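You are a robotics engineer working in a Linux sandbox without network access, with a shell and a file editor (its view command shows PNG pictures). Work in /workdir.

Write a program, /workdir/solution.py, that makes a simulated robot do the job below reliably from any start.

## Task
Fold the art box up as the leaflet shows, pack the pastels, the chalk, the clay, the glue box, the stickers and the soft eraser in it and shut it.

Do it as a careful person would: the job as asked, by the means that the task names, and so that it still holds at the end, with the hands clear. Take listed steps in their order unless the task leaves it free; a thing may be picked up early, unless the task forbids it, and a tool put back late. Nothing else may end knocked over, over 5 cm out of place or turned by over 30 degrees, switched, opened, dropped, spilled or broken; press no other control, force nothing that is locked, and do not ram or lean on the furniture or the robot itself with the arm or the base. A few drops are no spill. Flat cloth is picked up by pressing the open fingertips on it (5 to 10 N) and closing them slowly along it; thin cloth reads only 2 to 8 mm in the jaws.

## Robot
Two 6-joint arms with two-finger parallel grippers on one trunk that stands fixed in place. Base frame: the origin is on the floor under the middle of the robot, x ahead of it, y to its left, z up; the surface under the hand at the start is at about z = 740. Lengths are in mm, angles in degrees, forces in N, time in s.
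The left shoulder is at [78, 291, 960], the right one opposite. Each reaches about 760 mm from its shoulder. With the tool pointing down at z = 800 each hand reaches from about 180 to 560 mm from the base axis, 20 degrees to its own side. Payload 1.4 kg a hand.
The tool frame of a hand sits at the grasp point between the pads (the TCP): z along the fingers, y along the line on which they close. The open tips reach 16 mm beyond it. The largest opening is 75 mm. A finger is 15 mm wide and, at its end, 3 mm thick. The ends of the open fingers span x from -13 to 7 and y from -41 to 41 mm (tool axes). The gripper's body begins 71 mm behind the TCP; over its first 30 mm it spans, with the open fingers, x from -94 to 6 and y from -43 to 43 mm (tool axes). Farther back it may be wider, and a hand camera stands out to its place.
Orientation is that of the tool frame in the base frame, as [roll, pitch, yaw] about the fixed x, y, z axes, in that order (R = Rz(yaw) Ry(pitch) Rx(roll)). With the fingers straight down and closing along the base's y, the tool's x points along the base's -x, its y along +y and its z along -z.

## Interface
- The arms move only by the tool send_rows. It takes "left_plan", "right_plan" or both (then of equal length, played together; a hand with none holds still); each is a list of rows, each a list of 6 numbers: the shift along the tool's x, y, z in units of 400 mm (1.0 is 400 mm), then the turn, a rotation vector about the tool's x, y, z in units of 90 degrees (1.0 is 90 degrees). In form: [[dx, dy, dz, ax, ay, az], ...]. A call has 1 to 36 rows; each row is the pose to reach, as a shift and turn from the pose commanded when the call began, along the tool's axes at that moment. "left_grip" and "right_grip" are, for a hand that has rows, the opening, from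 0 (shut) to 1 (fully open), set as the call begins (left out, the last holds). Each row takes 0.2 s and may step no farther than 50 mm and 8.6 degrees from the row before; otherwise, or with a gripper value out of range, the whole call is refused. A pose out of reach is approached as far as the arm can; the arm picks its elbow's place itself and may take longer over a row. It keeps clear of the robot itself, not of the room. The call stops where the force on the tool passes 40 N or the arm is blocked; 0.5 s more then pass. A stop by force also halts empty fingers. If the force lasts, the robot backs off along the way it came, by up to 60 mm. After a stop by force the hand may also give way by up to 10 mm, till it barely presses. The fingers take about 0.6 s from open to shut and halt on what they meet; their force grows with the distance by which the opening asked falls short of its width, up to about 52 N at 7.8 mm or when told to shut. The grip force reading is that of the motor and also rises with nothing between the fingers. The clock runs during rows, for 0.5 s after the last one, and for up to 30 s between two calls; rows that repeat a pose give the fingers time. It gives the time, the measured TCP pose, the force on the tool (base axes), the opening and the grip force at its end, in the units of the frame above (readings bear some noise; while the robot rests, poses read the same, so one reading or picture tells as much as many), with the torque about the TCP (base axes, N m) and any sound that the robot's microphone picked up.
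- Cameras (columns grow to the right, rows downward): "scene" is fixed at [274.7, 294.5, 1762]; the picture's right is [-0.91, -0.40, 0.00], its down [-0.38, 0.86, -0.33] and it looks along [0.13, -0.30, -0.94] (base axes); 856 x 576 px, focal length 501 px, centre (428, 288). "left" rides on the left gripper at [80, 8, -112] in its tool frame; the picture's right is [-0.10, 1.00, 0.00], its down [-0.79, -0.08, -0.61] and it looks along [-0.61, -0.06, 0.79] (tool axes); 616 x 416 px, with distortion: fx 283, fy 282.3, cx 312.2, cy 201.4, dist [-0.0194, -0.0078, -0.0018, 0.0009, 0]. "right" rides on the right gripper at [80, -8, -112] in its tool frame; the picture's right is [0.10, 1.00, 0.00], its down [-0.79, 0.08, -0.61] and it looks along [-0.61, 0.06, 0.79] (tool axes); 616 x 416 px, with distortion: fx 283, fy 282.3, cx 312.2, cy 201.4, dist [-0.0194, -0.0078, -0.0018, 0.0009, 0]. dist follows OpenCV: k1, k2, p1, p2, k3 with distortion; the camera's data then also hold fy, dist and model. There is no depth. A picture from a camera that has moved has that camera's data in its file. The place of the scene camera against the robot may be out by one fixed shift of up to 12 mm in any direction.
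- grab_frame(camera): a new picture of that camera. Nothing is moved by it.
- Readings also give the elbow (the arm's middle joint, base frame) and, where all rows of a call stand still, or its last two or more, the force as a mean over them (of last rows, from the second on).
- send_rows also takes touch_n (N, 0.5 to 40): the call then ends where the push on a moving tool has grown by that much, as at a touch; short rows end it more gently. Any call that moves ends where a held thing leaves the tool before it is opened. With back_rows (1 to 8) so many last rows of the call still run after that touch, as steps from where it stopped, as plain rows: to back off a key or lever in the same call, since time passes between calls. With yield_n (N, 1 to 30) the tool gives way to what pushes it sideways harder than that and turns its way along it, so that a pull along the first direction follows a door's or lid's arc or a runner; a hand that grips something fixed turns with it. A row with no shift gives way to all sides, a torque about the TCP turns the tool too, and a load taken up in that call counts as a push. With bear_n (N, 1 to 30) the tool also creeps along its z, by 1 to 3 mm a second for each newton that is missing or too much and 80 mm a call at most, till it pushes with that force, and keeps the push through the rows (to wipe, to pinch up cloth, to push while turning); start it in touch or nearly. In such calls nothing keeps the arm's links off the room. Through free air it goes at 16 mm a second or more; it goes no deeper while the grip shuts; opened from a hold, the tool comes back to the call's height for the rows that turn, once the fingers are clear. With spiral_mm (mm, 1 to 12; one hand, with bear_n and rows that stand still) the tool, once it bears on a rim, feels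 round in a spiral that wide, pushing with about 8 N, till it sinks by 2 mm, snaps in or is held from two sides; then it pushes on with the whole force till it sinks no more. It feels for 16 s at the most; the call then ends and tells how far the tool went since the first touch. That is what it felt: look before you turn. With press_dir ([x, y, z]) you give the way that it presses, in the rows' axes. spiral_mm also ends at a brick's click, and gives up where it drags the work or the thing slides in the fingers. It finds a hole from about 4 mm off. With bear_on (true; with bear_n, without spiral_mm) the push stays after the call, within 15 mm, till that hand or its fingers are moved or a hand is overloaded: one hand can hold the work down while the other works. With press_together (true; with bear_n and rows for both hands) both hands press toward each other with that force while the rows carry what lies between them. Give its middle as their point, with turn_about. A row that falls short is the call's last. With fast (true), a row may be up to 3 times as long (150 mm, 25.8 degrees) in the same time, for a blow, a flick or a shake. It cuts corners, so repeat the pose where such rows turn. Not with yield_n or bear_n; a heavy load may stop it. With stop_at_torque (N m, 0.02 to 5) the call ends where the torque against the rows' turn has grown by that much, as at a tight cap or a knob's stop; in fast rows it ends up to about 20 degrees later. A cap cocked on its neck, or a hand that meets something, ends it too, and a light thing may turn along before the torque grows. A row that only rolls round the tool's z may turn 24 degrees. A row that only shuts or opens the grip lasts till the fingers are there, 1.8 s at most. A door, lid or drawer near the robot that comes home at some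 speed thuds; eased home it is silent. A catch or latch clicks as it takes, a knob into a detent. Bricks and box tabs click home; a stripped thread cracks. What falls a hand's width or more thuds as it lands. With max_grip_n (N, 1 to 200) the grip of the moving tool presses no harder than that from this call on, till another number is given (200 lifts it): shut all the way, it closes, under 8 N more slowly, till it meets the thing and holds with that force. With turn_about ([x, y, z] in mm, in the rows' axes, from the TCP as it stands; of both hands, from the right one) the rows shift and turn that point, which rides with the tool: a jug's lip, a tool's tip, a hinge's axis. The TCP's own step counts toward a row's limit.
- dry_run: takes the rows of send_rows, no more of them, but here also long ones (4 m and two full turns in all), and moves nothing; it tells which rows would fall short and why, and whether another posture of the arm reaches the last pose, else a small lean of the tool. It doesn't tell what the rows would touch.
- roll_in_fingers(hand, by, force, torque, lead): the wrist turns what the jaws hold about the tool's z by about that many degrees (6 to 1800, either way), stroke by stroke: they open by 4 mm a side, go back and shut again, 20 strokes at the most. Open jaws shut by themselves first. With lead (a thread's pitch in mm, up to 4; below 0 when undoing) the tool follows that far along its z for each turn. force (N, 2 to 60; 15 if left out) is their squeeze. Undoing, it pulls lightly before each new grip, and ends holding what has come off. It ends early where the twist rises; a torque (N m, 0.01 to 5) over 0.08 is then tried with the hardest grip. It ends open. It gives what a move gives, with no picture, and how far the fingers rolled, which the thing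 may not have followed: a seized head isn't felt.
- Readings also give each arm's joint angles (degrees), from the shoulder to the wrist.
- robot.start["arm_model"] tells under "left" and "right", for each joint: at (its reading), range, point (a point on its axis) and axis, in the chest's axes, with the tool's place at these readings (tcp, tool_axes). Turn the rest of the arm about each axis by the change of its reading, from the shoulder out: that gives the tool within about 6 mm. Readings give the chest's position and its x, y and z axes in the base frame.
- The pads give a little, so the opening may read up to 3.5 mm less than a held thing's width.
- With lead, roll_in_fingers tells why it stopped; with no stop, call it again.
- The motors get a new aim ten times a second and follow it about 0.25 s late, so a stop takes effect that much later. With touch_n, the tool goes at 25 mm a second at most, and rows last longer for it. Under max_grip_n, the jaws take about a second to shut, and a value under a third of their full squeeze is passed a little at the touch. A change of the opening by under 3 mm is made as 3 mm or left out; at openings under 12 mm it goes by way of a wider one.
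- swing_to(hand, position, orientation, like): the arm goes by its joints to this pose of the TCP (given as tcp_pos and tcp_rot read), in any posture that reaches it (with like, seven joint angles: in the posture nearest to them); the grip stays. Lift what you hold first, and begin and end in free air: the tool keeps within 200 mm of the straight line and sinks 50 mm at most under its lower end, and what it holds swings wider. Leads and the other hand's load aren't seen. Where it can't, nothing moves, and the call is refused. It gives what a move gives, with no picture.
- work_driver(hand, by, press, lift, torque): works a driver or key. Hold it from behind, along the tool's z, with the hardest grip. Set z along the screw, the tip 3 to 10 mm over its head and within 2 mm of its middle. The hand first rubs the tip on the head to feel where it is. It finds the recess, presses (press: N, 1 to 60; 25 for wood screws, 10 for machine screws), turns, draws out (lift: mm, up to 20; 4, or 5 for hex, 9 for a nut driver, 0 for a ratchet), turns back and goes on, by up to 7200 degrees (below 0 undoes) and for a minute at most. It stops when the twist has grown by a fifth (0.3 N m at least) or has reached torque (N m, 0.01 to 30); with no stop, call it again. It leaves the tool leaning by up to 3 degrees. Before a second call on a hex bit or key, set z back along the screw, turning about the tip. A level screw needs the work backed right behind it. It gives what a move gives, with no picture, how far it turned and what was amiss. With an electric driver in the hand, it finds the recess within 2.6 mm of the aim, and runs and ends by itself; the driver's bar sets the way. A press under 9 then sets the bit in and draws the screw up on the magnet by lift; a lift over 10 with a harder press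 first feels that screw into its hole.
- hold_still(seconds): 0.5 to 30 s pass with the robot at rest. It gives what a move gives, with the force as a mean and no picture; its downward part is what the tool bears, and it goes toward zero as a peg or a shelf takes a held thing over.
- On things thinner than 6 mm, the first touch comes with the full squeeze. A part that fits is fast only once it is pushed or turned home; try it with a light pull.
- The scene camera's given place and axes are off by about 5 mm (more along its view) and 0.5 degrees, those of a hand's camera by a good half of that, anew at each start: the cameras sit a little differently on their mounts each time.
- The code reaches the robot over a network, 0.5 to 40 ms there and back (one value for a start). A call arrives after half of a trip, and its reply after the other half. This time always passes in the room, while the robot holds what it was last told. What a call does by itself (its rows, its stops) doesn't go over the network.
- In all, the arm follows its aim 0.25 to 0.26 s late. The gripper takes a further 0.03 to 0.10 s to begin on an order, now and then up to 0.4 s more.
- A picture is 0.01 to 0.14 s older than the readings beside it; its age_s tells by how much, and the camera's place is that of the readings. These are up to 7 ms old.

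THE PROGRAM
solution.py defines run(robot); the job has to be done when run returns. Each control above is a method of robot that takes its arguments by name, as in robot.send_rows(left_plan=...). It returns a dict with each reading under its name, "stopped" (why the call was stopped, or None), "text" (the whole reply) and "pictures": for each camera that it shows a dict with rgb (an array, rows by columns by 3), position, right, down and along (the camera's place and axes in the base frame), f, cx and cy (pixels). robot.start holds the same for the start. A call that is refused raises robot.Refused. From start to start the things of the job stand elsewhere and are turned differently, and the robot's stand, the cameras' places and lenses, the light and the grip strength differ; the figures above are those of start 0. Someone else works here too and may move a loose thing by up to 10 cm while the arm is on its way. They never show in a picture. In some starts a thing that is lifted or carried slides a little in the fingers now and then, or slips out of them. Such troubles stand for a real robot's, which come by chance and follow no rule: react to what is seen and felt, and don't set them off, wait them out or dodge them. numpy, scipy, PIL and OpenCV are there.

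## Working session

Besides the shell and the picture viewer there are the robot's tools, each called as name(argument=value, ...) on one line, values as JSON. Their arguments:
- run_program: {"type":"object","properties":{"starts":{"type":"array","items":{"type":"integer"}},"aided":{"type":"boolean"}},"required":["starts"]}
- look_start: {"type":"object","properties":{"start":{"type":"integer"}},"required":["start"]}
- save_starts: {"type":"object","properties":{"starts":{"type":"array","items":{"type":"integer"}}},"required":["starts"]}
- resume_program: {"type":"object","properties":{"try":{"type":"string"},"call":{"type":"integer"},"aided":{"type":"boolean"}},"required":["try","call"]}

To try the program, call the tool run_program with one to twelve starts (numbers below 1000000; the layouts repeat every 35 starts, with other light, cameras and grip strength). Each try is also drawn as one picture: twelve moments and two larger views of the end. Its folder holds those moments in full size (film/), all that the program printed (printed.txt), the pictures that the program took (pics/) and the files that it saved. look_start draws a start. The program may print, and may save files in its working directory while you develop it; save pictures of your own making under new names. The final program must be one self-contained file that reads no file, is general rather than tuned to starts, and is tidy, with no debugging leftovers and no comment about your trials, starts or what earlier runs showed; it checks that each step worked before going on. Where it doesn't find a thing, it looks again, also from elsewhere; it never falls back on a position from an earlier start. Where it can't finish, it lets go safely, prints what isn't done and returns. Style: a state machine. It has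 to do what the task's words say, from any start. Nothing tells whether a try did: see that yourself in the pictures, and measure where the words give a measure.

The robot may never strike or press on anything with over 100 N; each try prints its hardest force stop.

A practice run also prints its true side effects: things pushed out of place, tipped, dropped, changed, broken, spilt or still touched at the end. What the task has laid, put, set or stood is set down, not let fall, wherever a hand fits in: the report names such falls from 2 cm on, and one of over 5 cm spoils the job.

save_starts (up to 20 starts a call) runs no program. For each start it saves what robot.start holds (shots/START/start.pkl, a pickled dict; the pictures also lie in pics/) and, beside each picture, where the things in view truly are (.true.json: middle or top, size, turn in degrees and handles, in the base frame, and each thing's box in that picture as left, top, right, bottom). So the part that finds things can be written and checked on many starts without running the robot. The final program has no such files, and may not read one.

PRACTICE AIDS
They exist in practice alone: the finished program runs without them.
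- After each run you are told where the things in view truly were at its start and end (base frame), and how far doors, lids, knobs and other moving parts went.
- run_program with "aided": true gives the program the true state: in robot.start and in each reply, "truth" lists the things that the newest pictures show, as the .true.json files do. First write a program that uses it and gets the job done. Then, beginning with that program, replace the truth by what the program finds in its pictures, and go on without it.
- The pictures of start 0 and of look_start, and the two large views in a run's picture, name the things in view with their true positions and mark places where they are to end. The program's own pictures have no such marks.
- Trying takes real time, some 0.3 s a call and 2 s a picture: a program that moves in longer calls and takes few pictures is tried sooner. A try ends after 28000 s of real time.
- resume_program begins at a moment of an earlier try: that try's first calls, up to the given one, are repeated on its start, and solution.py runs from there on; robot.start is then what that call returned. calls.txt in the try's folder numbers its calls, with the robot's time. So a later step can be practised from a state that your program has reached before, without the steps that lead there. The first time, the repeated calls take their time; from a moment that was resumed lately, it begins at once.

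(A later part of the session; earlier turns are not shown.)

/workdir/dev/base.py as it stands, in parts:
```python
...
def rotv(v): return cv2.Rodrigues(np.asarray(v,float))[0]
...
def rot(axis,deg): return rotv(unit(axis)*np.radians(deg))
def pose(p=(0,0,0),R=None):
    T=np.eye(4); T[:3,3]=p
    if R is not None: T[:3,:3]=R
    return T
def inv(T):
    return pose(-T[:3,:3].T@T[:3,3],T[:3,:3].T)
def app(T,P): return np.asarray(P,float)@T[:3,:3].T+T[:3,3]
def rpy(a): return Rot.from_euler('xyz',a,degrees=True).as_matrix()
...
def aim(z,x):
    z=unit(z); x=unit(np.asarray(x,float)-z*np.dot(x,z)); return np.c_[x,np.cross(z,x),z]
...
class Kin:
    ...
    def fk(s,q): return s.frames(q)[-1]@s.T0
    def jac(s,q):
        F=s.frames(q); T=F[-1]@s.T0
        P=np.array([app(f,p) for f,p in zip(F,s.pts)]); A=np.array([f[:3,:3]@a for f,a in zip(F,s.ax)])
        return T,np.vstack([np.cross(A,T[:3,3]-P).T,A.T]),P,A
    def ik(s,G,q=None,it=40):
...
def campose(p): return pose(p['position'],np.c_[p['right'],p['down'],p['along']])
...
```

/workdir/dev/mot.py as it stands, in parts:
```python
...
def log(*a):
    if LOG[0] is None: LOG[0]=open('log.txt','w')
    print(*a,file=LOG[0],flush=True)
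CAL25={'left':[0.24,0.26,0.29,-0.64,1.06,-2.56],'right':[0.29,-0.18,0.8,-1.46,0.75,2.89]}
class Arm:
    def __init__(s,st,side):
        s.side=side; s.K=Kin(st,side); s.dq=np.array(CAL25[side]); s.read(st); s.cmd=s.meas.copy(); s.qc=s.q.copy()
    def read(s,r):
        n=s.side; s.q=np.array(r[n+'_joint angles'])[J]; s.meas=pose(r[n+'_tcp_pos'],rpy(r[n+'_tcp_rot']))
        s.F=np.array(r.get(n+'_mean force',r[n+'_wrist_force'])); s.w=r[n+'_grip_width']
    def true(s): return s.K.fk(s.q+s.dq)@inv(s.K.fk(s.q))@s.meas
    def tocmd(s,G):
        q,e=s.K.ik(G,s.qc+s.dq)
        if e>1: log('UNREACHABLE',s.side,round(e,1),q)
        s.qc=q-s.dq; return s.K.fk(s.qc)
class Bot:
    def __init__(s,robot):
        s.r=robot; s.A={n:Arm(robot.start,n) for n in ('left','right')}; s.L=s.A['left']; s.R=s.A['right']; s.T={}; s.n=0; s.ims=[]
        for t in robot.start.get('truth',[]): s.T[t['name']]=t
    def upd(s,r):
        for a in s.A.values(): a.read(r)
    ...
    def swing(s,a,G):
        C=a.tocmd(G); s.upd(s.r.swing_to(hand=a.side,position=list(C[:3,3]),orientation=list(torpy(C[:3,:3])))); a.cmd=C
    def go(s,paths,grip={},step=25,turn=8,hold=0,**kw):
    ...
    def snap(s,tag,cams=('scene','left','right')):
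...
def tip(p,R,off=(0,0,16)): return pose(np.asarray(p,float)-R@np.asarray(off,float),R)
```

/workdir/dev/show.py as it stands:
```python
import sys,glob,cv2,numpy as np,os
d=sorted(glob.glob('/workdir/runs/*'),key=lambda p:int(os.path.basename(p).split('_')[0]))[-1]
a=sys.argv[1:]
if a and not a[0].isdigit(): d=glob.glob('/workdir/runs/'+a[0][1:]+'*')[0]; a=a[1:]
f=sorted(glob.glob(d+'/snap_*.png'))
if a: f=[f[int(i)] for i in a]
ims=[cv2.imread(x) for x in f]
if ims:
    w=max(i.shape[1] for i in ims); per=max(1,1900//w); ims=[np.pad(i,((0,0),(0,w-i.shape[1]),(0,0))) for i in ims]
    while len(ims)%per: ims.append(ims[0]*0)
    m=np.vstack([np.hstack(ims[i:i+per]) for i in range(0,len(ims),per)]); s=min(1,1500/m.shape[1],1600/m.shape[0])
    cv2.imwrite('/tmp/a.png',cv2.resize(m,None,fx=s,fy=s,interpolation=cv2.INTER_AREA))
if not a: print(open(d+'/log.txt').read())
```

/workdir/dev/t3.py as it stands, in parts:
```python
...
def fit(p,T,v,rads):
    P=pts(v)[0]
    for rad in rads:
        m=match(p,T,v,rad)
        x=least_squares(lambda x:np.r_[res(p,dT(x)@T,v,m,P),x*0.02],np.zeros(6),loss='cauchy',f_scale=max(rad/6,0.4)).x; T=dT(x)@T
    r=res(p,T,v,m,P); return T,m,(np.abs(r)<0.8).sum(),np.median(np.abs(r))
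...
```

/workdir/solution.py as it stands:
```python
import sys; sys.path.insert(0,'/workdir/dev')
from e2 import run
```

run_program(starts=[25], aided=true)

```text
start 25: the program ran to its end; ended at 33 s after 30 calls; force stops 0; side effects: art box is still touched; picture: runs/005_start25/film.png
truly, at the start (base frame, mm): art box middle [461.0, -111.0, 741.0], turned 0.0 degrees; pastels middle [312.0, 308.0, 748.0], turned 93.0 degrees; art box inside top [461.0, -110.0, 743.0], turned 0.0 degrees; chalk middle [594.0, 296.0, 750.0], turned -97.0 degrees; clay middle [423.0, 337.0, 749.0], turned -167.0 degrees; glue box middle [413.0, -396.0, 750.0], turned 1.0 degrees; stickers middle [310.0, -307.0, 750.0], turned -9.0 degrees; soft eraser middle [554.0, -418.0, 748.0], turned -25.0 degrees; art box left front ear middle [332.0, -223.0, 741.0], turned to -0.0 degrees (shut 90.0, open 0.0); art box left side middle [333.0, -110.0, 741.0], turned to 0.0 degrees (shut 90.0, open 0.0); art box front wall middle [460.0, -225.0, 741.0], turned to -0.0 degrees (shut 90.0, open 0.0); art box wall top middle [460.0, -255.0, 741.0], turned to -0.0 degrees (shut 90.0, open 0.0); art box inner wall middle [460.0, -284.0, 741.0], turned to -0.0 degrees (shut 90.0, open 0.0); art box left back ear middle [334.0, 2.0, 741.0], turned to 0.0 degrees (shut 90.0, open 0.0); art box back wall middle [462.0, 2.0, 741.0], turned to -0.0 degrees (shut 90.0, open 0.0); art box right front ear middle [588.0, -225.0, 741.0], turned to -0.0 degrees (shut 90.0, open 0.0)
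truly, at the end (base frame, mm): art box middle [462.0, -113.0, 741.0], turned 0.0 degrees; pastels middle [312.0, 308.0, 748.0], turned 93.0 degrees; art box inside top [462.0, -111.0, 743.0], turned 0.0 degrees; chalk middle [594.0, 296.0, 750.0], turned -97.0 degrees; clay middle [423.0, 337.0, 749.0], turned -167.0 degrees; glue box middle [413.0, -396.0, 750.0], turned 1.0 degrees; stickers middle [310.0, -307.0, 750.0], turned -9.0 degrees; soft eraser middle [554.0, -418.0, 748.0], turned -25.0 degrees; art box left side middle [334.0, -112.0, 742.0], turned to 0.0 degrees (shut 90.0, open 0.0); art box back wall middle [463.0, 0.0, 741.0], turned to 0.0 degrees (shut 90.0, open 0.0); art box left front ear middle [333.0, -224.0, 742.0], turned to 0.0 degrees (shut 90.0, open 0.0); art box right back ear middle [591.0, -1.0, 742.0], turned to 0.0 degrees (shut 90.0, open 0.0); art box right side middle [590.0, -114.0, 742.0], turned to 0.0 degrees (shut 90.0, open 0.0); art box left back ear middle [335.0, 1.0, 742.0], turned to 0.0 degrees (shut 90.0, open 0.0); art box front wall middle [461.0, -226.0, 742.0], turned to 0.0 degrees (shut 90.0, open 0.0); art box lid middle [464.0, 108.0, 741.0], turned to -0.0 degrees (shut 90.0, open 0.0)
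truly, parts that move: art box left front ear turns from 90 (shut) to 0 (open) degrees: -0 at the start, -0 to -0 on the way, 0 at the end; art box left side turns from 90 (shut) to 0 (open) degrees: 0 at the start, 0 to 0 on the way, 0 at the end; art box front wall turns from 90 (shut) to 0 (open) degrees: -0 at the start, -0 to -0 on the way, 0 at the end; art box wall top turns from 90 (shut) to 0 (open) degrees: -0 at the start, -0 to -0 on the way, -0 at the end; art box inner wall turns from 90 (shut) to 0 (open) degrees: -0 at the start, -0 to -0 on the way, -0 at the end; art box left back ear turns from 90 (shut) to 0 (open) degrees: 0 at the start, 0 to 0 on the way, 0 at the end; art box back wall turns from 90 (shut) to 0 (open) degrees: -0 at the start, -0 to -0 on the way, 0 at the end; art box right front ear turns from 90 (shut) to 0 (open) degrees: -0 at the start, -0 to -0 on the way, -0 at the end
```

```bash
python3 /workdir/dev/show.py
```

```text
z 5 [20.3 49.   9.4] [ 0.6 -0.1  0.2]
z 2 [20.1 48.9  6. ] [ 0.1 -0.2  0.1]
z 0 [19.7 49.4  4.1] [-2.2  1.2  0.4]
z -2 [19.8 49.5  1.9] [-1.9  1.1  0.5]
z -4 [19.8 49.5  1.7] [-1.9  0.5  1.1]
z -6 [19.8 49.5  1.6] [-2.3  0.8  1.8]
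z -8 [22.2 47.3  2. ] [-1.8  0.9  1.7]
z -10 [22.3 47.4  1.7] [-1.7  0.9  2.5]
UNREACHABLE right 36.6 [ 39.6   9.7 134.8  19.9 102.6 118. ]
UNREACHABLE right 5.9 [ 30.8  14.5 146.    2.3 100.2 118. ]
above [-164.7  -21.5   10.3] [-1.  -0.2  0.5] L [22.4 47.4  1.7] [-1.4  1.   2.2]
UNREACHABLE right 5.9 [ 30.8  16.2 146.3   0.2 100.2 118. ]
3 [-163.5  -21.1    4.2] [-0.3  0.1  0.6] L [22.3 47.3  1.7] [-1.3  0.8  2.4]
UNREACHABLE right 5.9 [ 30.8  17.  146.4  -0.7 100.2 118. ]
0 [-162.9  -21.3    1.6] [ 0.2 -0.1  0.5] L [22.3 47.3  1.7] [-1.4  0.6  2.4]
UNREACHABLE right 5.9 [ 30.8  17.5 146.5  -1.3 100.2 118. ]
-2 [-162.9  -22.1   -1. ] [-0.6 -0.   3.2] L [22.3 47.3  1.6] [-1.   0.4  2.5]
UNREACHABLE right 4.2 [ 30.3  17.7 145.7  -0.7 100.  118. ]
-158 [-160.7  -21.4   -0.9] [-0.7 -0.4  0.2] L [22.3 47.2  1.7] [-1.2  0.8  2.5]
UNREACHABLE right 2.6 [ 29.9  18.2 144.9  -0.5  99.9 118. ]
-154 [-156.1  -21.2   -0.9] [-1.  -0.7  0.5] L [22.3 47.1  1.7] [-1.   1.1  2.7]
UNREACHABLE right 1.1 [ 29.4  18.7 144.1  -0.3  99.7 118. ]
-150 [-152.7  -21.3   -0.9] [-1.5 -0.6  0.2] L [22.4 47.1  1.7] [-1.3  0.9  2.5]
-146 [-152.4  -21.1   -1.2] [-1.2 -0.2  1.2] L [22.4 47.1  1.7] [-1.   0.7  2.6]
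SNAP 0 edge ([462.0, -113.0, 741.0], 0.0, 0) {}
5 [-152.2  -21.2    0. ] [-0.4  0.2 -1.1] L [22.4 47.2  1.7] [-0.9  0.8  2.4]
10 [-148.7  -19.3    6. ] [-0.1  0.3 -0.8] L [22.4 47.1  1.7] [-1.4  0.1  2.4]
20 [-146.1  -20.4   12.7] [ 0.   0.4 -0.8] L [22.4 47.1  1.7] [-1.2  0.9  2.5]
30 [-143.   -21.3   19.9] [-0.1  0.4 -1.3] L [22.4 47.1  1.7] [-1.   0.8  2.4]
SNAP 1 30 ([462.0, -113.0, 741.0], 0.0, 0) {}
```

View /tmp/a.png

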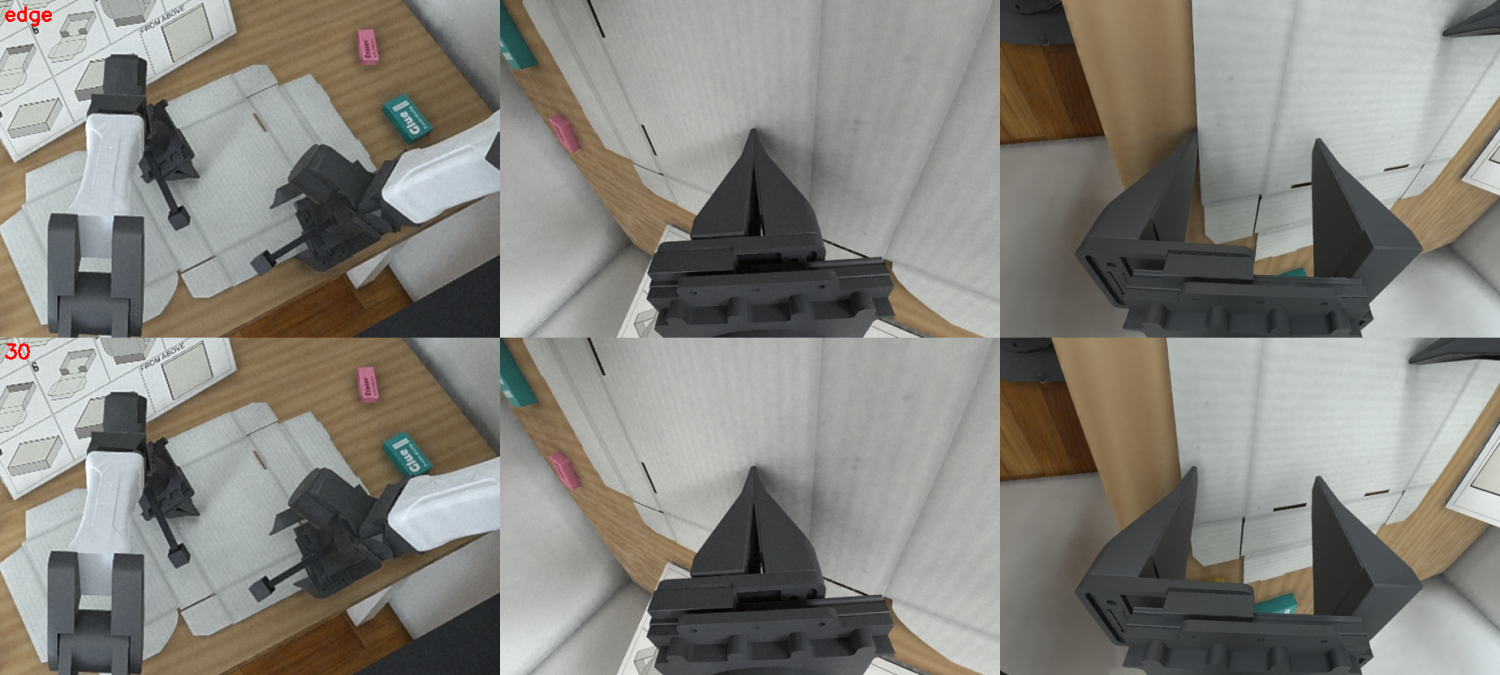

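```bash
cd /workdir/dev; cat > e2.py <<'EOF'
from mot import *
def run(robot):
    b=Bot(robot); L,R=b.L,b.R; B=pose([461,-111,740],rot([0,0,1],-0.4)); rec=[]
    rng=np.random.default_rng(1)
    for a,p,Rr in ((L,[450,230,740],aim([0,-0.3,-1],[-1,0,0])),(R,[480,-345,740],aim([0,0,-1],[-1,0,0]))):
        p=np.array(p,float)
        if a is L: p=np.array([500,270,740.])
        b.swing(a,tip(p+[0,0,60],Rr)); b.go({a:tip(p+[0,0,5],Rr)},{a:0},hold=2)
        for d in ([0,0,-3],[0,0,-6],[0,0,-10],[0,0,-14],[8,0,-14],[-8,0,-14],[0,8,-14],[0,-8,-14],[16,0,-14],[-16,0,-14],[0,16,-14],[0,-16,-14],[0,0,-14],[0,0,-6]):
            r=b.go({a:tip(p+d,Rr)},hold=3,step=5)
            T,Jm,_,_=a.K.jac(a.q); Jm[:3]/=1000; W=np.r_[a.F,r[a.side+'_wrist_torque']]
            qc,_=a.K.ik(a.cmd,a.q)
            rec.append((Jm.T@W,np.radians(qc-a.q)))
            log(a.side,d,app(a.true(),[0,0,16])-p,a.F,np.round(Jm.T@W,2).tolist(),qc-a.q)
        b.go({a:tip(p+[0,0,60],Rr)})
    t=np.array([r[0] for r in rec]); d=np.array([r[1] for r in rec])
    log('kp',[np.round(np.polyfit(d[:,j],t[:,j],1),2).tolist() for j in range(6)])
EOF
```

```text
(no output)
```

run_program(starts=[25])

```text
start 25: the program ran to its end; ended at 59 s after 34 calls; force stops 0; side effects: none; picture: runs/006_start25/film.png
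truly, at the start (base frame, mm): art box middle [461.0, -111.0, 741.0], turned 0.0 degrees; pastels middle [312.0, 308.0, 748.0], turned 93.0 degrees; art box inside top [461.0, -110.0, 743.0], turned 0.0 degrees; chalk middle [594.0, 296.0, 750.0], turned -97.0 degrees; clay middle [423.0, 337.0, 749.0], turned -167.0 degrees; glue box middle [413.0, -396.0, 750.0], turned 1.0 degrees; stickers middle [310.0, -307.0, 750.0], turned -9.0 degrees; soft eraser middle [554.0, -418.0, 748.0], turned -25.0 degrees; art box left front ear middle [332.0, -223.0, 741.0], turned to -0.0 degrees (shut 90.0, open 0.0); art box left side middle [333.0, -110.0, 741.0], turned to 0.0 degrees (shut 90.0, open 0.0); art box front wall middle [460.0, -225.0, 741.0], turned to -0.0 degrees (shut 90.0, open 0.0); art box wall top middle [460.0, -255.0, 741.0], turned to -0.0 degrees (shut 90.0, open 0.0); art box inner wall middle [460.0, -284.0, 741.0], turned to -0.0 degrees (shut 90.0, open 0.0); art box left back ear middle [334.0, 2.0, 741.0], turned to 0.0 degrees (shut 90.0, open 0.0); art box back wall middle [462.0, 2.0, 741.0], turned to -0.0 degrees (shut 90.0, open 0.0); art box right front ear middle [588.0, -225.0, 741.0], turned to -0.0 degrees (shut 90.0, open 0.0)
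truly, at the end (base frame, mm): art box middle [461.0, -111.0, 741.0], turned 0.0 degrees; pastels middle [312.0, 308.0, 748.0], turned 93.0 degrees; art box inside top [461.0, -110.0, 743.0], turned 0.0 degrees; chalk middle [594.0, 296.0, 750.0], turned -97.0 degrees; clay middle [423.0, 337.0, 749.0], turned -167.0 degrees; glue box middle [413.0, -396.0, 750.0], turned 1.0 degrees; stickers middle [310.0, -307.0, 750.0], turned -9.0 degrees; soft eraser middle [554.0, -418.0, 748.0], turned -25.0 degrees; art box inner wall middle [460.0, -284.0, 741.0], turned to -0.0 degrees (shut 90.0, open 0.0); art box lid flap middle [464.0, 213.0, 741.0], turned to 0.0 degrees (shut 90.0, open 0.0); art box wall top middle [460.0, -255.0, 741.0], turned to -0.0 degrees (shut 90.0, open 0.0); art box front wall middle [460.0, -225.0, 741.0], turned to -0.0 degrees (shut 90.0, open 0.0); art box right front ear middle [588.0, -225.0, 741.0], turned to -0.0 degrees (shut 90.0, open 0.0); art box lid middle [463.0, 110.0, 741.0], turned to 0.0 degrees (shut 90.0, open 0.0); art box right lid wing middle [581.0, 112.0, 741.0], turned to 0.0 degrees (shut 90.0, open 0.0); art box left front ear middle [332.0, -223.0, 741.0], turned to -0.0 degrees (shut 90.0, open 0.0)
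truly, parts that move: art box left front ear turns from 90 (shut) to 0 (open) degrees: -0 at the start, -0 to -0 on the way, -0 at the end; art box left side turns from 90 (shut) to 0 (open) degrees: 0 at the start, 0 to 0 on the way, 0 at the end; art box front wall turns from 90 (shut) to 0 (open) degrees: -0 at the start, -0 to -0 on the way, -0 at the end; art box wall top turns from 90 (shut) to 0 (open) degrees: -0 at the start, -0 to -0 on the way, -0 at the end; art box inner wall turns from 90 (shut) to 0 (open) degrees: -0 at the start, -0 to -0 on the way, -0 at the end; art box left back ear turns from 90 (shut) to 0 (open) degrees: 0 at the start, 0 to 0 on the way, 0 at the end; art box back wall turns from 90 (shut) to 0 (open) degrees: -0 at the start, -0 to -0 on the way, -0 at the end; art box right front ear turns from 90 (shut) to 0 (open) degrees: -0 at the start, -0 to -0 on the way, -0 at the end
```

```bash
python3 /workdir/dev/show.py
```

```text
left [0, 0, -3] [ 1.2 -0.4  0.5] [-0.5 -0.2 -0.1] [0.11, 0.16, 0.2, 0.13, -0.01, -0.02] [-0.1  0.3  0.2 -0.4 -0.1  0. ]
left [0, 0, -6] [ 0.7 -0.1 -1.9] [-0.6 -0.   0.6] [0.02, -0.11, 0.09, 0.16, -0.02, 0.01] [-0.1  0.6  0.  -0.3 -0.1  0.1]
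left [0, 0, -10] [ 0.7 -0.2 -3.7] [-1.1  0.   1.7] [0.01, -0.52, 0.02, 0.32, -0.05, 0.03] [-0.1  0.6  0.4 -1.  -0.1  0.1]
left [0, 0, -14] [ 0.8 -0.2 -3.9] [-1.4  0.2  3.5] [-0.0, -1.19, -0.21, 0.47, -0.1, 0.0] [-0.1  1.   0.6 -1.5 -0.1  0.1]
left [8, 0, -14] [ 0.9 -0.  -3.6] [-3.5  0.1  2.8] [0.09, -0.47, 0.59, 0.94, -0.08, 0.0] [-0.1  0.9  0.3 -3.  -0.1  0.1]
left [-8, 0, -14] [ 0.6  0.  -3.8] [2.7 0.5 4.1] [-0.27, -2.27, -1.69, -0.46, -0.17, 0.02] [-0.1  0.7  1.4 -0.8 -0.   0.1]
left [0, 8, -14] [ 0.5  1.4 -4.1] [-2.6 -1.3  2.5] [0.61, -0.49, 0.43, 0.77, -0.26, 0.11] [-0.5  0.8  0.8 -1.5  0.9 -0.6]
left [0, -8, -14] [ 0.6 -2.2 -4. ] [1.1 2.5 4.1] [-1.16, -1.98, -1.16, -0.08, 0.15, -0.03] [ 0.8  0.6  1.2 -2.3  0.4  0.4]
left [16, 0, -14] [ 0.8 -1.4 -3.7] [-4.7  0.3  3.2] [0.0, -0.38, 0.88, 1.26, -0.03, 0.02] [ 0.1  0.9 -0.1 -4.1  0.4 -0.4]
left [-16, 0, -14] [-0.3 -1.3 -3.9] [3.9 0.3 3.9] [-0.27, -2.45, -2.11, -0.79, -0.15, 0.07] [-0.   0.8  1.4  0.7  0.4 -0.5]
left [0, 16, -14] [ 0.7  2.6 -4.2] [-2.6 -2.3  2.5] [1.09, -0.5, 0.43, 0.76, -0.48, 0.12] [-1.   0.9  0.1 -0.9  1.8 -1. ]
left [0, -16, -14] [ 0.6 -2.7 -4.1] [0.8 3.9 5. ] [-1.78, -2.35, -1.31, -0.05, 0.33, -0.07] [ 1.3  0.6  1.4 -2.6 -0.8  0.6]
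left [0, 0, -14] [ 0.7  0.8 -3.8] [0.4 0.3 3.2] [-0.17, -1.4, -0.72, 0.07, -0.07, 0.03] [-0.1  1.   0.7 -1.6 -0.6 -0.3]
left [0, 0, -6] [ 0.6  0.6 -3.4] [ 0.4 -0.1  0.8] [0.06, -0.37, -0.24, -0.03, -0.05, 0.02] [-0.1  0.1  0.5 -0.6 -0.6 -0.3]
right [0, 0, -3] [ 1.3 -1.5 -0.1] [-0.7 -0.3  0.8] [-0.18, -0.18, 0.1, 0.22, 0.09, 0.01] [ 0.2  0.3  0.2 -0.3  0.1  0. ]
right [0, 0, -6] [ 0.7 -1.4 -2.5] [-0.5 -0.2  1.1] [-0.13, -0.31, 0.0, 0.19, 0.03, 0.01] [ 0.2  0.3  0.3 -0.6  0.1  0. ]
right [0, 0, -10] [ 0.8 -1.5 -2.6] [-0.1  0.3  3.8] [0.11, -1.47, -0.61, 0.24, -0.03, 0.04] [ 0.2  0.8  0.3 -1.1  0.1  0. ]
right [0, 0, -14] [ 0.8 -1.7 -2.9] [-1.7  0.2  4.2] [0.0, -1.28, -0.12, 0.64, 0.01, 0.04] [ 0.3  1.2  0.5 -1.6  0.1  0. ]
right [8, 0, -14] [ 0.8 -1.2 -2.6] [-3.3 -0.4  4.1] [-0.3, -1.01, 0.36, 0.97, 0.15, -0.02] [ 0.3  1.4 -0.1 -2.6  0.1  0.1]
right [-8, 0, -14] [ 0.1 -1.6 -2.5] [ 2.7 -0.3  4.8] [-0.06, -2.46, -1.83, -0.44, 0.0, 0.03] [ 0.2  1.1  1.  -0.5  0.1 -0.1]
right [0, 8, -14] [ 0.9 -0.3 -2.7] [-2.8 -1.1  4.1] [-0.6, -1.12, 0.17, 0.81, 0.27, -0.05] [ 0.8  1.4  0.2 -1.2 -0.7  0.8]
right [0, -8, -14] [ 0.4 -3.7 -2.9] [-1.7  0.8  4.2] [0.28, -1.34, -0.14, 0.62, -0.07, 0.03] [-0.5  1.2  0.5 -1.7  0.2 -0.4]
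right [16, 0, -14] [ 1.5 -1.2 -2.4] [-4.3 -0.3  3.8] [-0.33, -0.66, 0.77, 1.24, 0.14, -0.01] [ 0.4  1.3 -0.2 -4.   0.1  0.5]
right [-16, 0, -14] [-0.4 -1.9 -2.6] [ 3.  -0.3  4.5] [0.06, -2.43, -1.95, -0.58, -0.03, -0.04] [0.1 1.1 1.4 0.5 0.1 0.1]
right [0, 16, -14] [ 1.   0.7 -2.7] [-2.3 -2.5  3.6] [-1.13, -1.0, 0.09, 0.67, 0.48, -0.16] [ 1.1  1.5  0.1 -0.9 -2.1  1.1]
right [0, -16, -14] [ 0.3 -4.4 -2.6] [-2.1  2.6  4.3] [0.99, -1.24, 0.06, 0.77, -0.41, 0.13] [-0.8  1.4  0.  -1.6  1.6 -0.7]
right [0, 0, -14] [ 0.8 -1.2 -3. ] [ 1.1 -0.2  4.4] [-0.02, -1.95, -1.14, -0.02, 0.03, -0.01] [ 0.4  0.9  0.9 -2.   0.7  0.4]
right [0, 0, -6] [ 0.8 -1.2 -2.6] [ 1.4 -0.5  1.3] [-0.17, -0.77, -0.7, -0.25, 0.05, -0.0] [ 0.3  0.1  0.7 -0.9  0.5  0.3]
kp [[-60.61, 0.02], [-36.74, -0.58], [-86.88, 0.46], [-18.97, -0.15], [-12.26, 0.01], [-6.65, 0.01]]
```

```bash
cd /workdir/dev; python3 - <<'EOF'
s=open('mot.py').read()
s=s.replace('''    def tocmd(s,G):
        q,e=s.K.ik(G,s.qc+s.dq)
        if e>1: log('UNREACHABLE',s.side,round(e,1),q)
        s.qc=q-s.dq; return s.K.fk(s.qc)''','''    def tocmd(s,G):
        F=None
        if isinstance(G,tuple): G,F,at=G
        q,e=s.K.ik(G,s.qc+s.dq)
        if e>1: log('UNREACHABLE',s.side,round(e,1),q)
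        s.qc=q-s.dq
        if F is None: return s.K.fk(s.qc)
        T,Jm,P,A=s.K.jac(q); tau=np.cross(A,(app(T,at)-P)/1000)@np.asarray(F,float)
        return s.K.fk(s.qc+np.degrees(tau/KP))''')
s=s.replace("class Arm:","KP=np.array([80,80,80,18,14,8.])\nclass Arm:")
open('mot.py','w').write(s)
EOF
cat > e2.py <<'EOF'
from mot import *
def run(robot):
    b=Bot(robot); L,R=b.L,b.R; B=pose([461,-111,740],rot([0,0,1],-0.4))
    b.swing(R,pose([300,-300,900],aim([0,0,-1],[-1,0,0])))
    RL=aim([0,-0.6,-1],[-1,0,0]); TP=(0,0,16)
    b.swing(L,B@tip([20,60,60],RL))
    b.go({L:B@tip([20,60,10],RL)},{L:0},hold=2)
    b.go({L:[B@tip([20,60,2],RL),(B@tip([20,60,2],RL),[0,0,-10],TP)]},step=5,hold=2)
    OF=(0,37.5,16)
    def G(x,z,tilt,y=-40):
        Rr=rot([0,1,0],-tilt)@aim([0,0,-1],[0,-1,0])
        return B@tip([x,y,z],Rr,OF)
    def rep(t): log(t,app(inv(B)@R.true(),OF),R.F,'L',app(inv(B)@L.true(),[0,0,16]),L.F)
    b.swing(R,G(-162,60,20,-60)); 
    b.go({R:G(-162,10,20)},hold=2); rep('above')
    b.go({R:[G(-162,0,20),(G(-162,0,20),[0,0,-1.5],OF)]},hold=2,step=5); rep('down')
    b.go({R:[(G(-154,0,20),[0,0,-1.5],OF),(G(-154,0,20),[4,0,-1.5],OF)]},hold=2,step=5); rep('in')
    b.snap('edge')
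    for a in (3,6,10,20,30,45):
        r=53; c,s=np.cos(np.radians(a)),np.sin(np.radians(a)); b.go({R:(G(-101.5-r*c,r*s,20),[4*c,0,-4*s+1],OF)},hold=1,step=5); rep(a)
        if a in (10,45): b.snap(str(a))
EOF
```

```text
(no output)
```

run_program(starts=[25], aided=true)

```text
start 25: the program ran to its end; ended at 21 s after 23 calls; force stops 0; side effects: art box is still touched; picture: runs/007_start25/film.png
truly, at the start (base frame, mm): art box middle [461.0, -111.0, 741.0], turned 0.0 degrees; pastels middle [312.0, 308.0, 748.0], turned 93.0 degrees; art box inside top [461.0, -110.0, 743.0], turned 0.0 degrees; chalk middle [594.0, 296.0, 750.0], turned -97.0 degrees; clay middle [423.0, 337.0, 749.0], turned -167.0 degrees; glue box middle [413.0, -396.0, 750.0], turned 1.0 degrees; stickers middle [310.0, -307.0, 750.0], turned -9.0 degrees; soft eraser middle [554.0, -418.0, 748.0], turned -25.0 degrees; art box left front ear middle [332.0, -223.0, 741.0], turned to -0.0 degrees (shut 90.0, open 0.0); art box left side middle [333.0, -110.0, 741.0], turned to 0.0 degrees (shut 90.0, open 0.0); art box front wall middle [460.0, -225.0, 741.0], turned to -0.0 degrees (shut 90.0, open 0.0); art box wall top middle [460.0, -255.0, 741.0], turned to -0.0 degrees (shut 90.0, open 0.0); art box inner wall middle [460.0, -284.0, 741.0], turned to -0.0 degrees (shut 90.0, open 0.0); art box left back ear middle [334.0, 2.0, 741.0], turned to 0.0 degrees (shut 90.0, open 0.0); art box back wall middle [462.0, 2.0, 741.0], turned to -0.0 degrees (shut 90.0, open 0.0); art box right front ear middle [588.0, -225.0, 741.0], turned to -0.0 degrees (shut 90.0, open 0.0)
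truly, at the end (base frame, mm): art box middle [461.0, -112.0, 741.0], turned 0.0 degrees; pastels middle [312.0, 308.0, 748.0], turned 93.0 degrees; art box inside top [461.0, -110.0, 743.0], turned 0.0 degrees; chalk middle [594.0, 296.0, 750.0], turned -97.0 degrees; clay middle [423.0, 337.0, 749.0], turned -167.0 degrees; glue box middle [413.0, -396.0, 750.0], turned 1.0 degrees; soft eraser middle [554.0, -418.0, 748.0], turned -25.0 degrees; art box back wall middle [462.0, 2.0, 741.0], turned to 0.0 degrees (shut 90.0, open 0.0); art box left side middle [333.0, -110.0, 741.0], turned to 0.0 degrees (shut 90.0, open 0.0); art box left front ear middle [332.0, -223.0, 742.0], turned to 0.0 degrees (shut 90.0, open 0.0); art box right back ear middle [590.0, 0.0, 741.0], turned to 0.0 degrees (shut 90.0, open 0.0); art box right side middle [589.0, -113.0, 741.0], turned to 0.0 degrees (shut 90.0, open 0.0); art box front wall middle [460.0, -225.0, 741.0], turned to -0.0 degrees (shut 90.0, open 0.0); art box left back ear middle [334.0, 2.0, 742.0], turned to 0.0 degrees (shut 90.0, open 0.0); art box lid middle [463.0, 110.0, 741.0], turned to -0.0 degrees (shut 90.0, open 0.0); art box wall top middle [460.0, -255.0, 741.0], turned to 0.0 degrees (shut 90.0, open 0.0)
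truly, parts that move: art box left front ear turns from 90 (shut) to 0 (open) degrees: -0 at the start, -0 to -0 on the way, 0 at the end; art box left side turns from 90 (shut) to 0 (open) degrees: 0 at the start, 0 to 0 on the way, 0 at the end; art box front wall turns from 90 (shut) to 0 (open) degrees: -0 at the start, -0 to -0 on the way, -0 at the end; art box wall top turns from 90 (shut) to 0 (open) degrees: -0 at the start, -0 to -0 on the way, 0 at the end; art box inner wall turns from 90 (shut) to 0 (open) degrees: -0 at the start, -0 to -0 on the way, -0 at the end; art box left back ear turns from 90 (shut) to 0 (open) degrees: 0 at the start, 0 to 0 on the way, 0 at the end; art box back wall turns from 90 (shut) to 0 (open) degrees: -0 at the start, -0 to -0 on the way, 0 at the end; art box right front ear turns from 90 (shut) to 0 (open) degrees: -0 at the start, -0 to -0 on the way, -0 at the end
```

```bash
python3 /workdir/dev/show.py
```

```text
above [-163.5  -40.6   10.7] [-0.5 -1.   0.6] L [18.4 60.8 -1.1] [0.2 0.2 9.4]
down [-163.6  -39.9   -0.4] [0.4 0.2 0.4] L [18.4 60.8 -1.1] [ 0.1 -0.   9.1]
in [-151.2  -39.9    1.5] [-2.2 -0.9  1.3] L [18.4 60.8 -1.1] [-0.   0.1  9.3]
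SNAP 0 edge ([461.0, -112.0, 741.0], 0.0, 0) {}
3 [-139.   -36.3    9. ] [-0.2  0.  -0.3] L [18.4 60.8 -1.1] [-0.2  0.7  9.6]
6 [-137.6  -35.    10.9] [-0.4 -0.2 -0.5] L [18.4 60.8 -1.1] [0.2 0.4 9.5]
10 [-135.9  -33.8   14.2] [ 0.4 -0.4 -0.7] L [18.4 60.8 -1.1] [ 0.3 -0.2  8.8]
SNAP 1 10 ([461.0, -112.0, 741.0], 0.0, 0) {}
20 [-134.7  -34.7   22.6] [-0.4  0.6 -0.4] L [18.4 60.7 -1.1] [0.7 0.6 9.9]
30 [-133.2  -36.3   29.4] [-0.3 -0.7  0. ] L [18.4 60.7 -1.1] [ 0.2 -0.1  9.1]
45 [-130.6  -38.9   37.4] [-0.3 -0.5  0.1] L [18.4 60.8 -1.1] [-0.4  0.   9.6]
SNAP 2 45 ([461.0, -112.0, 741.0], 0.0, 0) {}
```

View /tmp/a.png

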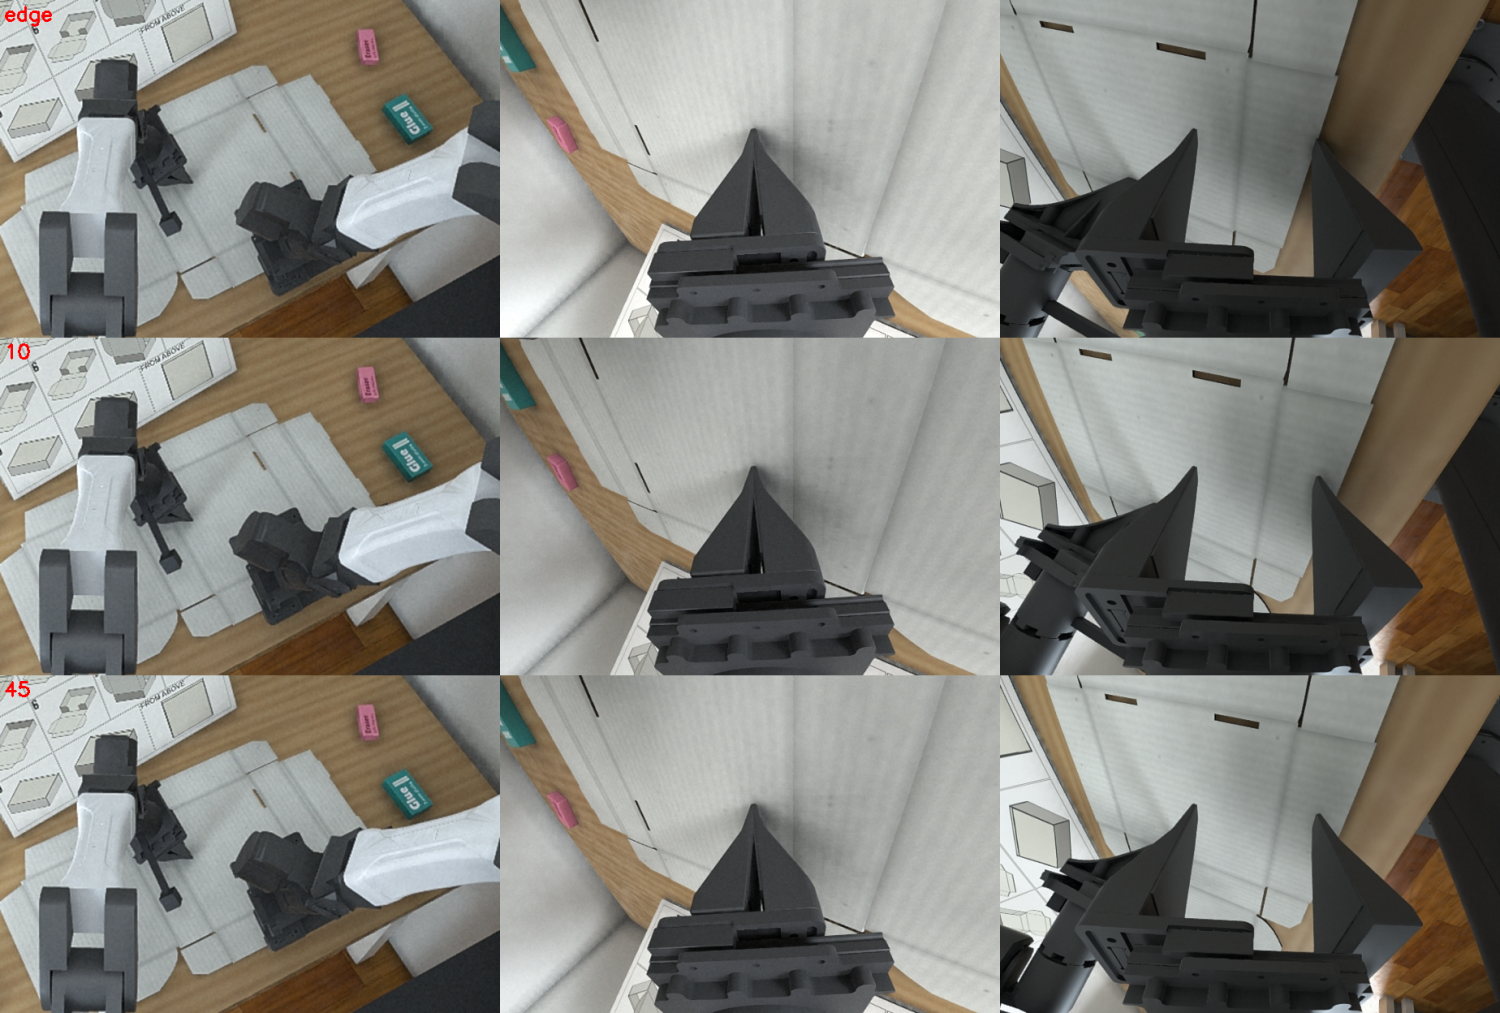

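```bash
cd /workdir/dev; cat > e3.py <<'EOF'
from mot import *
def run(robot):
    b=Bot(robot); L,R=b.L,b.R; B=pose([461,-111,740],rot([0,0,1],-0.4)); rec=[]; TP=(0,0,16)
    R0=aim([0,0,-1],[-1,0,0])
    for w,rx,ry in [(0,0,0),(0,0,8),(0,0,16),(0,0,26),(0,0,36),(0,0,-8),(0,0,-16),(0,0,-26),(0,0,-38),(0,8,0),(0,18,0),(0,30,0),(0,45,0),(0,58,0),(0,-18,0),(0,-40,0),(0,30,20),(0,30,-20),(75,5,0),(75,20,0),(75,45,0),(75,55,0),(75,0,0)]:
        Rr=R0@rot([1,0,0],rx)@rot([0,1,0],ry); p=np.array([-30 if ry>-20 else 10,-60,2.8]); off=np.array([0,w/2*np.sign(rx)*(1 if (Rr@[0,1,0])[2]*np.sign(rx)<0 else -1),16])
        G=lambda z:B@tip(p+[0,0,z],Rr,off)
        b.swing(R,G(50)); b.go({R:G(12)},{R:w},hold=1)
        r=b.go({R:[G(0),(G(0),[0,0,-3],off)]},step=5,hold=2)
        g=robot.grab_frame(camera='right')
        rec.append(dict(pic=dict(g['pictures']['right']),a=(w,rx,ry),true=R.true(),meas=R.meas,F=R.F,truth=g['truth']))
        b.go({R:G(50)})
    pickle.dump(rec,open('rec.pkl','wb'))
EOF
sed -i 's/from e[0-9]* /from e3 /' ../solution.py
```

```text
(no output)
```

run_program(starts=[25], aided=true)

```text
start 25: the program ran to its end; ended at 118 s after 115 calls; force stops 9, the hardest at 139 N; side effects: art box is still touched; picture: runs/008_start25/film.png
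truly, at the start (base frame, mm): art box middle [461.0, -111.0, 741.0], turned 0.0 degrees; pastels middle [312.0, 308.0, 748.0], turned 93.0 degrees; art box inside top [461.0, -110.0, 743.0], turned 0.0 degrees; chalk middle [594.0, 296.0, 750.0], turned -97.0 degrees; clay middle [423.0, 337.0, 749.0], turned -167.0 degrees; glue box middle [413.0, -396.0, 750.0], turned 1.0 degrees; stickers middle [310.0, -307.0, 750.0], turned -9.0 degrees; soft eraser middle [554.0, -418.0, 748.0], turned -25.0 degrees; art box left front ear middle [332.0, -223.0, 741.0], turned to -0.0 degrees (shut 90.0, open 0.0); art box left side middle [333.0, -110.0, 741.0], turned to 0.0 degrees (shut 90.0, open 0.0); art box front wall middle [460.0, -225.0, 741.0], turned to -0.0 degrees (shut 90.0, open 0.0); art box wall top middle [460.0, -255.0, 741.0], turned to -0.0 degrees (shut 90.0, open 0.0); art box inner wall middle [460.0, -284.0, 741.0], turned to -0.0 degrees (shut 90.0, open 0.0); art box left back ear middle [334.0, 2.0, 741.0], turned to 0.0 degrees (shut 90.0, open 0.0); art box back wall middle [462.0, 2.0, 741.0], turned to -0.0 degrees (shut 90.0, open 0.0); art box right front ear middle [588.0, -225.0, 741.0], turned to -0.0 degrees (shut 90.0, open 0.0)
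truly, at the end (base frame, mm): art box middle [427.0, -89.0, 742.0], turned -1.0 degrees; pastels middle [312.0, 308.0, 748.0], turned 93.0 degrees; art box inside top [427.0, -87.0, 743.0], turned -1.0 degrees; chalk middle [594.0, 296.0, 750.0], turned -97.0 degrees; clay middle [423.0, 337.0, 749.0], turned -167.0 degrees; glue box middle [413.0, -396.0, 750.0], turned 1.0 degrees; stickers middle [302.0, -309.0, 750.0], turned 1.0 degrees; soft eraser middle [554.0, -418.0, 748.0], turned -25.0 degrees; art box right front ear middle [553.0, -204.0, 742.0], turned to 0.7 degrees (shut 90.0, open 0.0); art box right side middle [555.0, -92.0, 742.0], turned to 0.9 degrees (shut 90.0, open 0.0); art box front wall middle [425.0, -202.0, 742.0], turned to 0.0 degrees (shut 90.0, open 0.0); art box wall top middle [424.0, -232.0, 742.0], turned to 0.6 degrees (shut 90.0, open 0.0); art box inner wall middle [423.0, -261.0, 742.0], turned to 0.0 degrees (shut 90.0, open 0.0); art box right back ear middle [558.0, 21.0, 742.0], turned to 0.2 degrees (shut 90.0, open 0.0); art box back wall middle [430.0, 24.0, 741.0], turned to -0.0 degrees (shut 90.0, open 0.0); art box left front ear middle [297.0, -198.0, 742.0], turned to 0.3 degrees (shut 90.0, open 0.0)
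truly, parts that move: art box left front ear turns from 90 (shut) to 0 (open) degrees: -0 at the start, -0 to 0.4 on the way, 0.3 at the end; art box left side turns from 90 (shut) to 0 (open) degrees: 0 at the start, 0 to 0 on the way, 0 at the end; art box front wall turns from 90 (shut) to 0 (open) degrees: -0 at the start, -0 to 0.1 on the way, 0 at the end; art box wall top turns from 90 (shut) to 0 (open) degrees: -0 at the start, -0 to 0.7 on the way, 0.6 at the end; art box inner wall turns from 90 (shut) to 0 (open) degrees: -0 at the start, -0 to -0 on the way, 0 at the end; art box left back ear turns from 90 (shut) to 0 (open) degrees: 0 at the start, 0 to 0 on the way, 0 at the end; art box back wall turns from 90 (shut) to 0 (open) degrees: -0 at the start, -0.1 to 0.1 on the way, -0 at the end; art box right front ear turns from 90 (shut) to 0 (open) degrees: -0 at the start, -0 to 0.7 on the way, 0.7 at the end
```

```bash
cd /workdir/dev; cat > t6.py <<'EOF'
import t3
from t3 import *
np.set_printoptions(precision=2)
_,rec0,v=pickle.load(open('/tmp/fit.pkl','rb'))
rec=pickle.load(open('../runs/008_start25/rec.pkl','rb'))
R0=[r for r in rec0 if r['side']=='right']
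Cs=[inv(pose(r['right_tcp_pos'],rpy(r['right_tcp_rot'])))@campose(r['pic']) for r in R0]
C0=pose(np.mean([c[:3,3] for c in Cs],0),Rot.from_matrix([c[:3,:3] for c in Cs]).mean().as_matrix())
C=pose([-2.73,-1.84,0.15],rotv(np.radians([0.03,-0.54,0.12])))@C0
print(C.round(4).tolist())
for r in rec:
    T,m,n,med=fit(r['pic'],inv(r['true']@C)@B,v,[15,8,4,2])
    TB=inv(T)@inv(C)  # tool in card frame
    d=-TB[2,:3]; h=TB[2,3]-1.4
    print(r['a'],n,round(med,2),'dir',d,'support',round(h,2),'minus(0,0,16)',round(h-d@[0,r['a'][0]/2*np.sign(d[1]),16],2),'read',round(r['true'][2,3]-742.8-h,2),r['F'])
EOF
python3 t6.py
```

```text
[[0.0948, -0.7816, -0.6165, 78.8311], [0.9955, 0.0752, 0.0577, -9.0424], [0.0013, -0.6192, 0.7852, -111.1352], [0.0, 0.0, 0.0, 1.0]]
(0, 0, 0) 155 0.18 dir [ 0. -0.  1.] support 13.66 minus(0,0,16) -2.34 read 0.03 [-0.04  0.01  1.7 ]
(0, 0, 8) 139 0.11 dir [-0.13  0.    0.99] support 14.48 minus(0,0,16) -1.39 read 0.04 [-0.7  -0.36  2.75]
(0, 0, 16) 125 0.08 dir [-0.26 -0.    0.97] support 15.11 minus(0,0,16) -0.34 read 0.57 [-1.79 -0.15  3.01]
(0, 0, 26) 115 0.17 dir [-0.27 -0.06  0.96] support 15.05 minus(0,0,16) -0.33 read 0.37 [0.63 0.25 4.09]
(0, 0, 36) 106 0.12 dir [-0.22 -0.12  0.97] support 15.24 minus(0,0,16) -0.27 read -2.04 [ 1.01 -0.07 12.28]
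(0, 0, -8) 157 0.14 dir [ 0.14 -0.    0.99] support 14.31 minus(0,0,16) -1.54 read -0.11 [-0.02 -0.41  2.71]
(0, 0, -16) 165 0.13 dir [ 0.27 -0.    0.96] support 14.75 minus(0,0,16) -0.65 read 0.01 [-0.51 -0.52  3.18]
(0, 0, -26) 160 0.13 dir [ 0.44 -0.01  0.9 ] support 14.94 minus(0,0,16) 0.55 read -0.41 [-1.65 -0.49  2.85]
(0, 0, -38) 187 0.16 dir [ 0.62 -0.01  0.78] support 14.49 minus(0,0,16) 1.94 read -0.23 [-1.07 -0.04  4.4 ]
(0, 8, 0) 153 0.14 dir [-0.    0.14  0.99] support 13.78 minus(0,0,16) -2.07 read -0.04 [1.04 0.53 1.36]
(0, 18, 0) 139 0.13 dir [0.01 0.3  0.95] support 13.54 minus(0,0,16) -1.74 read 0.14 [-0.6  -0.9   2.45]
(0, 30, 0) 86 0.1 dir [0.   0.49 0.87] support 12.86 minus(0,0,16) -1.11 read 0.38 [ 0.67 -0.44  1.7 ]
(0, 45, 0) 52 0.07 dir [-0.01  0.72  0.69] support 0.74 minus(0,0,16) -10.32 read 10.98 [-0.82 -0.6   3.54]
(0, 58, 0) 61 0.08 dir [0.16 0.77 0.62] support 10.64 minus(0,0,16) 0.72 read -0.5 [-1.03 -1.13  5.85]
(0, -18, 0) 125 0.13 dir [0.04 0.24 0.97] support 14.22 minus(0,0,16) -1.29 read -0.08 [-1.91 -0.24  1.89]
(0, -40, 0) 133 0.07 dir [-0.31 -0.75  0.58] support 16.24 minus(0,0,16) 7.0 read -0.88 [-1.39 -0.34  6.67]
(0, 30, 20) 177 0.1 dir [-0.29 -0.4   0.87] support 57.53 minus(0,0,16) 43.63 read 0.83 [0.22 0.17 0.18]
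(0, 30, -20) 0 nan dir [-0.2  -0.12  0.97] support 14.67 minus(0,0,16) -0.89 read 0.0 [ 0.96 -0.76  2.73]
(75, 5, 0) 1 0.0 dir [-0.15 -0.06  0.99] support 13.98 minus(0,0,16) -4.12 read 2.72 [0.14 0.76 3.96]
(75, 20, 0) 1 0.0 dir [-0.07  0.1   0.99] support 15.64 minus(0,0,16) -4.0 read 1.71 [-1.23 -1.63  3.78]
(75, 45, 0) 3 1.12 dir [0.16 0.42 0.89] support -32.54 minus(0,0,16) -62.58 read 62.79 [ 1.25 -1.96  4.3 ]
(75, 55, 0) 43 0.27 dir [0.42 0.67 0.61] support 50.18 minus(0,0,16) 15.22 read -12.6 [-0.67  0.35  4.87]
(75, 0, 0) 3 0.05 dir [-0.18  0.41  0.89] support 3.66 minus(0,0,16) -26.17 read 28.72 [-2.07  0.42  3.47]
numpy/_core/fromnumeric.py:3860: RuntimeWarning: Mean of empty slice.
  return _methods._mean(a, axis=axis, dtype=dtype,
numpy/_core/_methods.py:144: RuntimeWarning: invalid value encountered in scalar divide
  ret = ret.dtype.type(ret / rcount)
```

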